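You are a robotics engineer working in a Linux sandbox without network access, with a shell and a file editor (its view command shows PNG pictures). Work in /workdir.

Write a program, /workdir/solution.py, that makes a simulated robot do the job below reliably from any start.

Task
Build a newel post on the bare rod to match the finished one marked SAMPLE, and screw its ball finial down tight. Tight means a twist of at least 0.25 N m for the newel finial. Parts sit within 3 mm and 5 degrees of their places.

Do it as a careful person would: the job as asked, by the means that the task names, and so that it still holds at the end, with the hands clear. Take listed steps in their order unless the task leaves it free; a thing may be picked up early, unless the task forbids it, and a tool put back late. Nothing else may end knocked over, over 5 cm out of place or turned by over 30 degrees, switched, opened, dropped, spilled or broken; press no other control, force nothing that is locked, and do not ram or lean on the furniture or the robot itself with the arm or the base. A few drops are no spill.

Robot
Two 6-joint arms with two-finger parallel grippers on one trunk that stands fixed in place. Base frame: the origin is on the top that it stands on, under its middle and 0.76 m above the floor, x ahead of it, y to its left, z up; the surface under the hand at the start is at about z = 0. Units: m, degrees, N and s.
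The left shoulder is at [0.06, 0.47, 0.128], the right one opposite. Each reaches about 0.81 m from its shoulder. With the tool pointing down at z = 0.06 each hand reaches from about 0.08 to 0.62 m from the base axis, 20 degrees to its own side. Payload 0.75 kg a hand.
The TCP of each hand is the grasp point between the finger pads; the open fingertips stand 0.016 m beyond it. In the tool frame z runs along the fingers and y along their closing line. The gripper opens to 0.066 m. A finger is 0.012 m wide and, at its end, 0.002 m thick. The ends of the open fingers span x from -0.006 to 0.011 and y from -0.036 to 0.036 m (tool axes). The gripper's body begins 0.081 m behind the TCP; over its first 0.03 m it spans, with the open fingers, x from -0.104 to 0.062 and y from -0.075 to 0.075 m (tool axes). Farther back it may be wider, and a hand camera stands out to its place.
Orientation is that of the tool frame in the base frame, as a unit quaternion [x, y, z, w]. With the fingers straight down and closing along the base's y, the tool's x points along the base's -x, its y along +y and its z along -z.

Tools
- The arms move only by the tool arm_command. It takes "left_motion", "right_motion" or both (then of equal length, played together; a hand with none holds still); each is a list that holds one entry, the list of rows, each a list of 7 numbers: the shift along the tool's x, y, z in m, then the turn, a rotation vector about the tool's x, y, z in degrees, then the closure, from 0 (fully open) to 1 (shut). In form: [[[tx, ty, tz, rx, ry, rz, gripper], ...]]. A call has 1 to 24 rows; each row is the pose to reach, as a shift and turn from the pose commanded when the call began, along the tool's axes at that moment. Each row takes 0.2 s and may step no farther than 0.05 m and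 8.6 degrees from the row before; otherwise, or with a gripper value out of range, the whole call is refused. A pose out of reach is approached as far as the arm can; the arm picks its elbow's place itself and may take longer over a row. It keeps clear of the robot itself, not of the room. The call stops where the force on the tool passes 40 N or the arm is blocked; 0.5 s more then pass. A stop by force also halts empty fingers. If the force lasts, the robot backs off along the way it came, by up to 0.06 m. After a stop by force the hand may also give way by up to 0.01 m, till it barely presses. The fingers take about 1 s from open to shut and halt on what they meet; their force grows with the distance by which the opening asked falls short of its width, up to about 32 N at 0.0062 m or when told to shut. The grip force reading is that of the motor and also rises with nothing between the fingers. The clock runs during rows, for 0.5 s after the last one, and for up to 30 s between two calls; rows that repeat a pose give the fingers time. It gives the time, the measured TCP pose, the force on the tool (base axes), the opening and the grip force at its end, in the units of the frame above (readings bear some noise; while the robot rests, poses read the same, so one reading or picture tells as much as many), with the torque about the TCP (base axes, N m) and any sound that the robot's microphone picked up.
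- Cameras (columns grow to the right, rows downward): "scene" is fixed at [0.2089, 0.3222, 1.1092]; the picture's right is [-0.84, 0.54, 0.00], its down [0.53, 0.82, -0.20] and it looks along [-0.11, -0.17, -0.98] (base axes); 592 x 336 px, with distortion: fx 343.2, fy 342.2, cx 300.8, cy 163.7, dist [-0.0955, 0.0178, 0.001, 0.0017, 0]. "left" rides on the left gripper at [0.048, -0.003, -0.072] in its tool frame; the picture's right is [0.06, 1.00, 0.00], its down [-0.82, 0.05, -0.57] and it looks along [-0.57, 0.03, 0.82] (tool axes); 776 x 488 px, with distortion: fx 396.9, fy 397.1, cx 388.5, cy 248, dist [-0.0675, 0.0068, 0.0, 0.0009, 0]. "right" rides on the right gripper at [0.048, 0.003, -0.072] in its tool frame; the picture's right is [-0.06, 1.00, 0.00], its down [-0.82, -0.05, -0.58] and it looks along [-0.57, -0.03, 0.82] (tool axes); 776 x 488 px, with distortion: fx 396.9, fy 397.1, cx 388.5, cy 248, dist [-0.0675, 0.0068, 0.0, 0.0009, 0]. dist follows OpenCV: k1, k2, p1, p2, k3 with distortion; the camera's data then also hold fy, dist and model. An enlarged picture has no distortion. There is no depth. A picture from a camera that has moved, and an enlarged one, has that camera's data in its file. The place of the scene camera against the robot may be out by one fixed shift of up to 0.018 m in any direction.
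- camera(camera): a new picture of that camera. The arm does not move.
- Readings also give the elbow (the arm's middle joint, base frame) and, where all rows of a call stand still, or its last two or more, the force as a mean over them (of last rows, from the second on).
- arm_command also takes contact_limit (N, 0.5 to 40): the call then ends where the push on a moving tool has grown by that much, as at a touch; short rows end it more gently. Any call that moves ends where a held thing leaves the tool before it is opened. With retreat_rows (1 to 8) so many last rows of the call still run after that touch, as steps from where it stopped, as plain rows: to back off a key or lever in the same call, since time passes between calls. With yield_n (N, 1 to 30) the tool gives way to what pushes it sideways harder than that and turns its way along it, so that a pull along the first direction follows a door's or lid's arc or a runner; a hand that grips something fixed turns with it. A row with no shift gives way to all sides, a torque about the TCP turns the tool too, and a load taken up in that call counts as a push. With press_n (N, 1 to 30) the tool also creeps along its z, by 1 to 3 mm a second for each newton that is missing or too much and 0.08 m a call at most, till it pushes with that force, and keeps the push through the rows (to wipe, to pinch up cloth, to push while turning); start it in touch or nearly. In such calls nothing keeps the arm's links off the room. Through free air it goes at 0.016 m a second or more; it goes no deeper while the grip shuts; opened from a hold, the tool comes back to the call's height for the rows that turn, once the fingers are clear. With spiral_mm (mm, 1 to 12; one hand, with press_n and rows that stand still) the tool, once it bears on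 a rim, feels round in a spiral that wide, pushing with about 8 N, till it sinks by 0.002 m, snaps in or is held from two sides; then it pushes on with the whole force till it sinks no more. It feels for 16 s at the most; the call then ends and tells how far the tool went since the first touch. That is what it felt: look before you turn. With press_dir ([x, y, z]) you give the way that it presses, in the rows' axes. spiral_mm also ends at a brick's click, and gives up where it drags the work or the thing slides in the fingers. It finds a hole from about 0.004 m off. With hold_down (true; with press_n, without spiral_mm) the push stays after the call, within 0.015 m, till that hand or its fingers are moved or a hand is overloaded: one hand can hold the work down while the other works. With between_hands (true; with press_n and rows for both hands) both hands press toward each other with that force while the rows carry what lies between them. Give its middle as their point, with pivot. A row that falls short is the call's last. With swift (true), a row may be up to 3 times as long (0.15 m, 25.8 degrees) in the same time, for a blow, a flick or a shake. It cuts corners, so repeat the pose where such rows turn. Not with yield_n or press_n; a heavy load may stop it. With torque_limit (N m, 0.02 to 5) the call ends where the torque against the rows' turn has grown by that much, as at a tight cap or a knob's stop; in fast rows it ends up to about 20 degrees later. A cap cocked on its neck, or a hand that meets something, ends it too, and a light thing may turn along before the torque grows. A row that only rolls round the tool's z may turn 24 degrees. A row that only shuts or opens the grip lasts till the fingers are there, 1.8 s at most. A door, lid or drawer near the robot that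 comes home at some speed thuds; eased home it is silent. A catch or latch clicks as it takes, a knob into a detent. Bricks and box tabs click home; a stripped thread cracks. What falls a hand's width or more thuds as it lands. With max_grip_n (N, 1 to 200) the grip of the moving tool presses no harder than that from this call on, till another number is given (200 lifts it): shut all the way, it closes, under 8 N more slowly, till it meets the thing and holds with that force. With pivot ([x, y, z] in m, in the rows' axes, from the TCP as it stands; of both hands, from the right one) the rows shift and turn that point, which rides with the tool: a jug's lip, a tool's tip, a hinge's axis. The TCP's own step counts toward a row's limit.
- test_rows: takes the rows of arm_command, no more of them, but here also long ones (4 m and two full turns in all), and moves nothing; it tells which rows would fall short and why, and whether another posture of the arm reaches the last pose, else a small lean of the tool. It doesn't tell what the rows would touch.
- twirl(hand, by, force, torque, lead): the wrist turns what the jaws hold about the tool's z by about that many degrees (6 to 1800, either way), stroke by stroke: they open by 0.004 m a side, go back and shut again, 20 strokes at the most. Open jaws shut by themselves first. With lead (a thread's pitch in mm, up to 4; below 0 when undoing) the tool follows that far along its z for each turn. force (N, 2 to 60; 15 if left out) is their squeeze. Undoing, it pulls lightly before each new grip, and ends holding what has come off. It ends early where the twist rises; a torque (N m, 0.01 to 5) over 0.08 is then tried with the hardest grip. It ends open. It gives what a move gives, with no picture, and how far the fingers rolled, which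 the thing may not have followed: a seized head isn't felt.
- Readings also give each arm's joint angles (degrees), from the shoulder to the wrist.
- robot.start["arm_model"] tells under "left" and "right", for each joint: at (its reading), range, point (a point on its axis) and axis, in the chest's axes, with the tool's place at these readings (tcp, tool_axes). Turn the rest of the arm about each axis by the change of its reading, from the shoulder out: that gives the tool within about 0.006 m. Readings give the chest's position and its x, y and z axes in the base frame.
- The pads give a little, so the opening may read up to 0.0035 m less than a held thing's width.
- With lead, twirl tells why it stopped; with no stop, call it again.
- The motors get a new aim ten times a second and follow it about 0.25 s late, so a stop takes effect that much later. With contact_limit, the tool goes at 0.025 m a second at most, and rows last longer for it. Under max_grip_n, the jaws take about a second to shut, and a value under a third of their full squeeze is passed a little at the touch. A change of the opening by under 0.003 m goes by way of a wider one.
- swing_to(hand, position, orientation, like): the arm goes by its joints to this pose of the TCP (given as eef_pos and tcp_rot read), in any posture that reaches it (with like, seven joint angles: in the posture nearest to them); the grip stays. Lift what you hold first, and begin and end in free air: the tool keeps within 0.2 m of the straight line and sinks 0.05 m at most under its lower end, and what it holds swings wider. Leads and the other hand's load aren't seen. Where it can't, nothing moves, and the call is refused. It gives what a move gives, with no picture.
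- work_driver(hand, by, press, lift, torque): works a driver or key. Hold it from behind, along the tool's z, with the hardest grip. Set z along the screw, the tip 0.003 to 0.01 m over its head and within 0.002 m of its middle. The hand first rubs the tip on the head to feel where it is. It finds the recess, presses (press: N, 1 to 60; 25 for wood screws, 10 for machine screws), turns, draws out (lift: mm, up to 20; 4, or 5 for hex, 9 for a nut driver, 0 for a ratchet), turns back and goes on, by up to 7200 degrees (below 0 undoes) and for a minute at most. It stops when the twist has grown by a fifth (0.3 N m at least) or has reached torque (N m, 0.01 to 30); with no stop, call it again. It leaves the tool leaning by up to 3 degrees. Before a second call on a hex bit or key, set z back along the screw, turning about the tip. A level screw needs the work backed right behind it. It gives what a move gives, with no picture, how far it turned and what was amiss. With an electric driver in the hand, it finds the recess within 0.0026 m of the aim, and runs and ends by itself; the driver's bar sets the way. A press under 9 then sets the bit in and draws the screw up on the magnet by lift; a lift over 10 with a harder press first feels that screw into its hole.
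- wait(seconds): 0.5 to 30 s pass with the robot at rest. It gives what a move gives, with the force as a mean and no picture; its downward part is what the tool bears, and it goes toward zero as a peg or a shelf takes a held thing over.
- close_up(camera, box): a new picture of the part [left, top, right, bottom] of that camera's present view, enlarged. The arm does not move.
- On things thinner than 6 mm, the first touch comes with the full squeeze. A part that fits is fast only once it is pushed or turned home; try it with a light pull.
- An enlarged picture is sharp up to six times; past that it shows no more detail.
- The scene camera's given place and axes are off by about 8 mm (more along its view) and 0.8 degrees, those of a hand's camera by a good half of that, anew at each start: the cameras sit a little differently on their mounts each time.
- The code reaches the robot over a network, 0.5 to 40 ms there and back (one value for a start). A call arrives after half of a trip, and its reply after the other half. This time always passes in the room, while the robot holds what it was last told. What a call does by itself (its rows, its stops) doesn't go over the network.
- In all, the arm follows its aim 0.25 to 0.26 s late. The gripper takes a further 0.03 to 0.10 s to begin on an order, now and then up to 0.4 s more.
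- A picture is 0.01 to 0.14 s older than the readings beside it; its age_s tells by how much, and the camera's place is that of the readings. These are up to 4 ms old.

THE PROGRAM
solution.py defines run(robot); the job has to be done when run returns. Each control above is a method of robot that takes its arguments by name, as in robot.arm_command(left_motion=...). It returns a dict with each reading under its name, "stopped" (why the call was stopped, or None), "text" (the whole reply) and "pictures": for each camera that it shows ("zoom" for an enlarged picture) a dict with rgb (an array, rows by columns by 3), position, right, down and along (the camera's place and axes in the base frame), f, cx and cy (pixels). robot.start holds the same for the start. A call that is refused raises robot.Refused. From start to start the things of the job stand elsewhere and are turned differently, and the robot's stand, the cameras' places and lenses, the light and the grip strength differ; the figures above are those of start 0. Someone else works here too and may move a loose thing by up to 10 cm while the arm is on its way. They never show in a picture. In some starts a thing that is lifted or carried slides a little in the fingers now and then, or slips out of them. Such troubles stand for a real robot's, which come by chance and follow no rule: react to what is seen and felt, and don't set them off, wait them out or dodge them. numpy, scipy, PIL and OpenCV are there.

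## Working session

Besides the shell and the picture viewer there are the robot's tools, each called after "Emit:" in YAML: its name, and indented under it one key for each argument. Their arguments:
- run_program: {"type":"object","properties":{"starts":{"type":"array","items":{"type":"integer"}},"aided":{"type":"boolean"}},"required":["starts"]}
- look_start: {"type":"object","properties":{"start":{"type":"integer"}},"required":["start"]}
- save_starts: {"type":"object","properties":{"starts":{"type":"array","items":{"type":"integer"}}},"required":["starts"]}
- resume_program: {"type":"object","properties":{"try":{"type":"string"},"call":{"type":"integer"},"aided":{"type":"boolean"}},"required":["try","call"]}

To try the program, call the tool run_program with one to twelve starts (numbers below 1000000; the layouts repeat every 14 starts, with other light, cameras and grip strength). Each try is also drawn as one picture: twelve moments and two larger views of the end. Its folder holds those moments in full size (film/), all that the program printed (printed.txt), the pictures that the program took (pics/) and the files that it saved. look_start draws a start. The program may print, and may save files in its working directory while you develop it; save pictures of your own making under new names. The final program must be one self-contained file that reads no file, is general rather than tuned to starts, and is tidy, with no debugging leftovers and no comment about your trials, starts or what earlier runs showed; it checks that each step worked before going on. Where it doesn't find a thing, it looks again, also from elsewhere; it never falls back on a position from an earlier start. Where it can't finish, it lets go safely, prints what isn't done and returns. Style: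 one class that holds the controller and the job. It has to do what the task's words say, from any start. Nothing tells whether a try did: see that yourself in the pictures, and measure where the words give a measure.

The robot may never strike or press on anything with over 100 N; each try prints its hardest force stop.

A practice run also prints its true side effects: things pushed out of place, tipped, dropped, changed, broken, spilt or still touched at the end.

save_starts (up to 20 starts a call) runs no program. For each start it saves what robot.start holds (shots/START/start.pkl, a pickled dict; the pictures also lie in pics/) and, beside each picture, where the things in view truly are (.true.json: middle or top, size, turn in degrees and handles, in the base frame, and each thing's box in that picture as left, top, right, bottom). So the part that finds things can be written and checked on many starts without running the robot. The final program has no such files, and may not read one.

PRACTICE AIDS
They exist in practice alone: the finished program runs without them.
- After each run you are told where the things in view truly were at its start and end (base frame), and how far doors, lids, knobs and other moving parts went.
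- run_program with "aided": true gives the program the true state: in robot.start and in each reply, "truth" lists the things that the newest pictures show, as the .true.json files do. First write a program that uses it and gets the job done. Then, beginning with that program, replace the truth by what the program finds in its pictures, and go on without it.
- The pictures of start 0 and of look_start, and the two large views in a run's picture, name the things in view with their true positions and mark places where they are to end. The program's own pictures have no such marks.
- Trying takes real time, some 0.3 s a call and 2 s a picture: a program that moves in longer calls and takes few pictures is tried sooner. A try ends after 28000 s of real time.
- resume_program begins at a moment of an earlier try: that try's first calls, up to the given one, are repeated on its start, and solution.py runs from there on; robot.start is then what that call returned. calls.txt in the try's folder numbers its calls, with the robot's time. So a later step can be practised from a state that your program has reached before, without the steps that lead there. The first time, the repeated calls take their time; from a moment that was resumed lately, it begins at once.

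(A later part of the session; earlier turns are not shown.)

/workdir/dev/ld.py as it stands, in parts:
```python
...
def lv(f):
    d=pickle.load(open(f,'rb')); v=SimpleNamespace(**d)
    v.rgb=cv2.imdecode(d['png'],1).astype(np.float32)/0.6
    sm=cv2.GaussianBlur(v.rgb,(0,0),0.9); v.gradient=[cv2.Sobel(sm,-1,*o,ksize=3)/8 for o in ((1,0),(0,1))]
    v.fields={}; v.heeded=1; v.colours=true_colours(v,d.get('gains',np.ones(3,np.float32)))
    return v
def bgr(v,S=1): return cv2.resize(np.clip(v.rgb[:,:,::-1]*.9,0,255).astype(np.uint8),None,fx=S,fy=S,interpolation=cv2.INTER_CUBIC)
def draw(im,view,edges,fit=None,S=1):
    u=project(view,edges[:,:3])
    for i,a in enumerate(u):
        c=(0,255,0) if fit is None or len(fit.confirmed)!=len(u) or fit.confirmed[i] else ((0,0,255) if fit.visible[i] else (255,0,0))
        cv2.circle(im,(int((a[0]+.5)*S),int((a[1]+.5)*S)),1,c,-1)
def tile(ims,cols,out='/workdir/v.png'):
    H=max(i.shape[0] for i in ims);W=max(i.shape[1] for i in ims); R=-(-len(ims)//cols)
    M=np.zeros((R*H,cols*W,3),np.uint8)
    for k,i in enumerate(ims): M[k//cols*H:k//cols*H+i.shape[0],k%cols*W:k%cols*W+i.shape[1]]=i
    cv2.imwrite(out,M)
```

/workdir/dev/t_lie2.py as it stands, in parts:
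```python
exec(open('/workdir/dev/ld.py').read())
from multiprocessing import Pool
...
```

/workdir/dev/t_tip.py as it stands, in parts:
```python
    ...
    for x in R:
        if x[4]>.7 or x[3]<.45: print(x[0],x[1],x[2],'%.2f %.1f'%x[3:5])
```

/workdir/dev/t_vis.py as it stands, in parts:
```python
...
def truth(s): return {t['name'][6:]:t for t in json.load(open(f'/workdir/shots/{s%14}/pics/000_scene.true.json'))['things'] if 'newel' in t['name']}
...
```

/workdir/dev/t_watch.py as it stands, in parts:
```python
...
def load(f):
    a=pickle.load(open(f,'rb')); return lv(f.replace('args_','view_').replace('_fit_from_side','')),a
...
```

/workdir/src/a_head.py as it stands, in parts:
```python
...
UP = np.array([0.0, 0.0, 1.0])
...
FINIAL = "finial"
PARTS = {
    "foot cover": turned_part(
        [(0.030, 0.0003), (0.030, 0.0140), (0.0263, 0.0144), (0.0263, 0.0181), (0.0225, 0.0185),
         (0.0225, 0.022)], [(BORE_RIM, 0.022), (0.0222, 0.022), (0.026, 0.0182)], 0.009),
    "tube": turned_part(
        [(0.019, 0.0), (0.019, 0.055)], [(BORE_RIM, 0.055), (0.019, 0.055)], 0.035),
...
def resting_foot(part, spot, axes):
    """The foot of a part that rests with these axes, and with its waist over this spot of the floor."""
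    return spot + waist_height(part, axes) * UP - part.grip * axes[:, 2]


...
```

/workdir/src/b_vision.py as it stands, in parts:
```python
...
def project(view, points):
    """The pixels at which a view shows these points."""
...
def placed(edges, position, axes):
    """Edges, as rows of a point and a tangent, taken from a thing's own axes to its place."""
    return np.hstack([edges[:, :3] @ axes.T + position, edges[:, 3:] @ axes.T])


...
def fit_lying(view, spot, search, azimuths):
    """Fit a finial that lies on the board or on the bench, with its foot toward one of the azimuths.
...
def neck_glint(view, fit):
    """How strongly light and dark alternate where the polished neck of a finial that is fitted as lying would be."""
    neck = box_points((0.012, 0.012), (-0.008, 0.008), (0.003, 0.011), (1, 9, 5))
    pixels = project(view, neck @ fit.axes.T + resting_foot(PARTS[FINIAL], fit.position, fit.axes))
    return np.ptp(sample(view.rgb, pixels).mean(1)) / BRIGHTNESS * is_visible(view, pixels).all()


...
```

```bash
cd /workdir; grep "neck \|PRINT\|TRUTH\|TOPPLE\|RIGHT\|MOVED" runs/050_start1124/dev.log | awk '/fit_lying/{if($1-last<5){last=$1;s=s" "$(NF-4);next};last=$1} {if(s)print "   sup",s; s=""; print}' | cut -c1-130; python3 - <<'E'
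exec(open('/workdir/dev/ld.py').read())
ims=[]
for f in sorted(glob.glob('/workdir/runs/050_start1124/args_*fit_lying.pkl')):
    place,search,az=pickle.load(open(f,'rb'))
    if search<.02: continue
    v=lv(f.replace('args_','view_').replace('_fit_lying','')); part=PARTS[FINIAL]
    if v.truth[FINIAL]['tilt']<10: continue
    st=fit_lying(v,place,search,az)
    c=project(v,place+.02*UP).astype(int).clip(130,[646,358])
    im=bgr(v); draw(im,v,placed(st.edges,resting_foot(part,st.position,st.axes),st.axes),st); im=np.ascontiguousarray(im[c[1]-130:c[1]+130,c[0]-130:c[0]+130]); cv2.putText(im,f.split('args_')[1][:3]+' %.2f %.1f'%(st.support,neck_glint(v,st)),(2,14),0,.5,(0,255,0)); ims.append(im)
tile(ims[:18],6)
E
```

```text
318 fit_lying [179.3 129.8   1.2] 0.53 neck 0.23 az 53
331 TRUTH ('finial', [0.171, 0.136, 0.183], 0, -83.0)
331 TOPPLE [ 33.7 170.3  15. ] 288
338 MOVED finial [0.047, 0.169, 0.037] -> [0.052, 0.171, 0.037] tilt 76 yaw 175.0
339 TRUTH ('finial', [0.052, 0.171, 0.037], 76, 175.0)
344 fit_lying [ 56.1 177.5  14. ] 0.72 neck 1.23 az -80
344 PRINT Setback: the finial lies on its side.
348 RIGHTING foot -80 left grip -80 25 stand [149.5 306.8  15. ] upright down 15 -51 jaw tilt -0 0.4s
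352 fit_lying [ 52.4 175.8  -6.9] 0.60 neck 1.38 az -76
   sup  0.60 0.65 0.48
376 fit_lying [150.6 312.6   5.2] 0.57 neck 0.07 az 2
387 TRUTH ('finial', [0.145, 0.306, 0.184], 1, -122.0)
387 TOPPLE [286.9 -78.9   0. ] 233
395 TRUTH ('finial', [0.283, -0.079, 0.022], 76, 102.0)
401 fit_lying [292.8 -77.    1.1] 0.75 neck 1.54 az -122
401 PRINT Setback: the finial lies on its side.
405 RIGHTING foot -122 left grip -122 44 stand [161.  222.8  15. ] upright down 0 -32 jaw tilt -0 0.4s
408 fit_lying [290.3 -73.1  -3.1] 0.76 neck 1.44 az -123
   sup  0.84 0.84 0.90 0.41
418 PRINT Setback: the finial isn't where it was.
424 fit_lying [293.3 -76.4   0.3] 0.71 neck 1.56 az -122
424 PRINT Setback: the finial lies on its side.
428 RIGHTING foot -122 left grip -122 44 stand [161.  222.8  15. ] upright down 0 -32 jaw tilt -0 0.6s
431 fit_lying [290.3 -73.1  -3.4] 0.77 neck 1.46 az -122
   sup  0.86 0.83 0.86 0.48
456 fit_lying [159.8 219.3   1.4] 0.50 neck 0.20 az 108
468 TRUTH ('finial', [0.15, 0.223, 0.187], 0, -167.0)
468 TOPPLE [131.4 179.8  15. ] 1
475 TRUTH ('finial', [0.138, 0.188, 0.037], 76, 106.0)
480 fit_lying [137.2 189.7  14.6] 0.61 neck 1.36 az -0
480 PRINT Setback: the finial lies on its side.
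484 RIGHTING foot -0 left grip -0 44 stand [161.  222.8  15. ] upright down 0 -32 jaw tilt -0 0.7s
488 fit_lying [133.  183.3  15.2] 0.75 neck 1.25 az -0
   sup  0.80 0.84 0.80
509 fit_lying [165.9 224.    9.7] 0.56 neck 0.17 az -40
521 TRUTH ('finial', [0.153, 0.225, 0.182], 0, 141.0)
521 TOPPLE [292.  -75.4   0. ] 224
529 TRUTH ('finial', [0.286, -0.078, 0.022], 77, -51.0)
535 fit_lying [295.8 -76.6   1.3] 0.67 neck 1.54 az -135
535 PRINT Setback: the finial lies on its side.
539 RIGHTING foot -135 left grip -125 44 stand [161.  222.8  15. ] upright down 2 -32 jaw tilt -10 0.7s
542 fit_lying [293.4 -72.9  -3. ] 0.83 neck 1.60 az -135
   sup  0.88 0.85 0.52 0.48
566 fit_lying [156.4 221.8  -3.2] 0.48 neck 0.19 az 68
578 TRUTH ('finial', [0.153, 0.22, 0.184], 1, 66.0)
578 TOPPLE [162.7 229.5  15. ] 170
586 TRUTH ('finial', [0.153, 0.233, 0.037], 76, 135.0)
592 fit_lying [160.4 234.2  -1.2] 0.58 neck 1.38 az 175
592 PRINT Setback: the finial lies on its side.
596 RIGHTING foot 175 left grip 175 44 stand [161.  222.8  15. ] upright down 0 -32 jaw tilt -0 0.6s
599 fit_lying [164.9 232.6  12.3] 0.78 neck 1.54 az 172
   sup  0.75 0.51 0.48
622 fit_lying [162.6 222.2   9.3] 0.48 neck 0.20 az 1
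633 TRUTH ('finial', [0.153, 0.223, 0.185], 0, -12.0)
633 TOPPLE [ 232.  -142.4    0. ] 292
640 TRUTH ('finial', [0.212, -0.136, 0.029], 160, 173.0)
658 fit_lying [ 244.2 -130.2   14. ] 0.35 neck 0.25 az -83
664 PRINT Setback: the finial isn't where it was.
677 fit_lying [ 217.9 -152.6   -3.1] 0.41 neck 1.26 az 92
683 PRINT Setback: the finial isn't where it was.
696 fit_lying [ 216.8 -151.4   -1.4] 0.37 neck 0.42 az -72
700 PRINT Setback: the finial isn't where it was.
713 fit_lying [ 215.4 -145.4   -3.1] 0.41 neck 0.33 az 135
719 PRINT Setback: the finial isn't where it was.
732 fit_lying [ 213.9 -150.8   16.1] 0.38 neck 0.32 az 129
736 PRINT Setback: the finial isn't where it was.
749 fit_lying [ 213.8 -147.8   16.3] 0.43 neck 0.43 az -70
755 PRINT Setback: the finial isn't where it was.
768 fit_lying [ 213.4 -150.8   15.8] 0.36 neck 0.33 az 127
770 PRINT Setback: the finial isn't where it was.
783 fit_lying [ 209.7 -159.6    4. ] 0.41 neck 1.58 az 85
787 PRINT Setback: the finial isn't where it was.
789 PRINT CRASH RuntimeError("the finial couldn't be put on the rod")
790 TRUTH ('finial', [0.212, -0.136, 0.029], 160, 173.0)
790 PRINT real 1050
```

View /workdir/v.png

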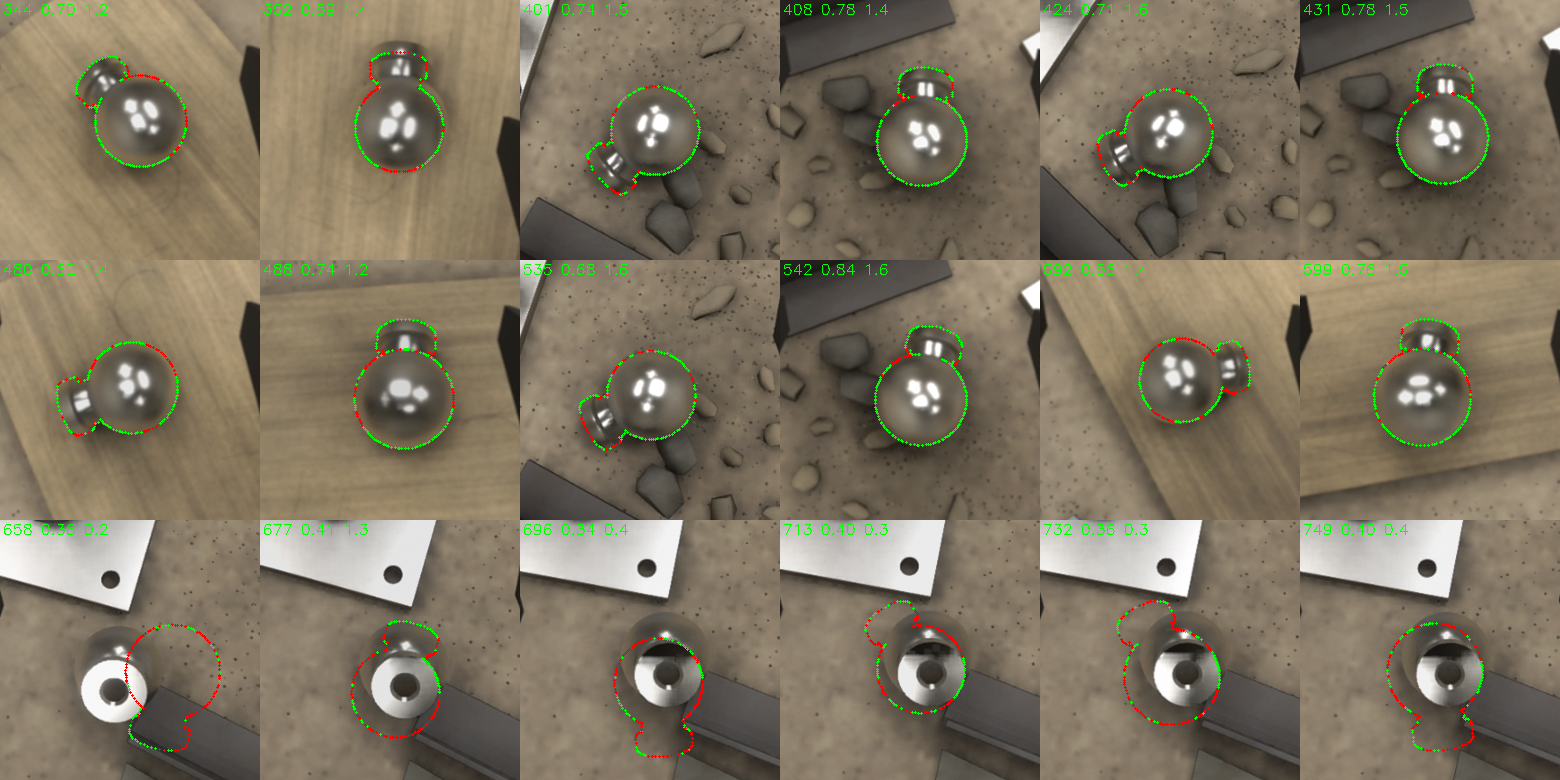

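```bash
cd /workdir && cat mk.sh && wc -l src/*.py
```

```text
#!/bin/bash
cd /workdir
if [ -n "$1" ]; then cat src/[a-y]*.py dev/devbase.py $1 > solution.py; else cat src/*.py > solution.py; fi
python3 -m py_compile solution.py
   297 src/a_head.py
   608 src/b_vision.py
   372 src/c_ctrl.py
   740 src/d_job.py
     2 src/z_tail.py
  2019 total
```

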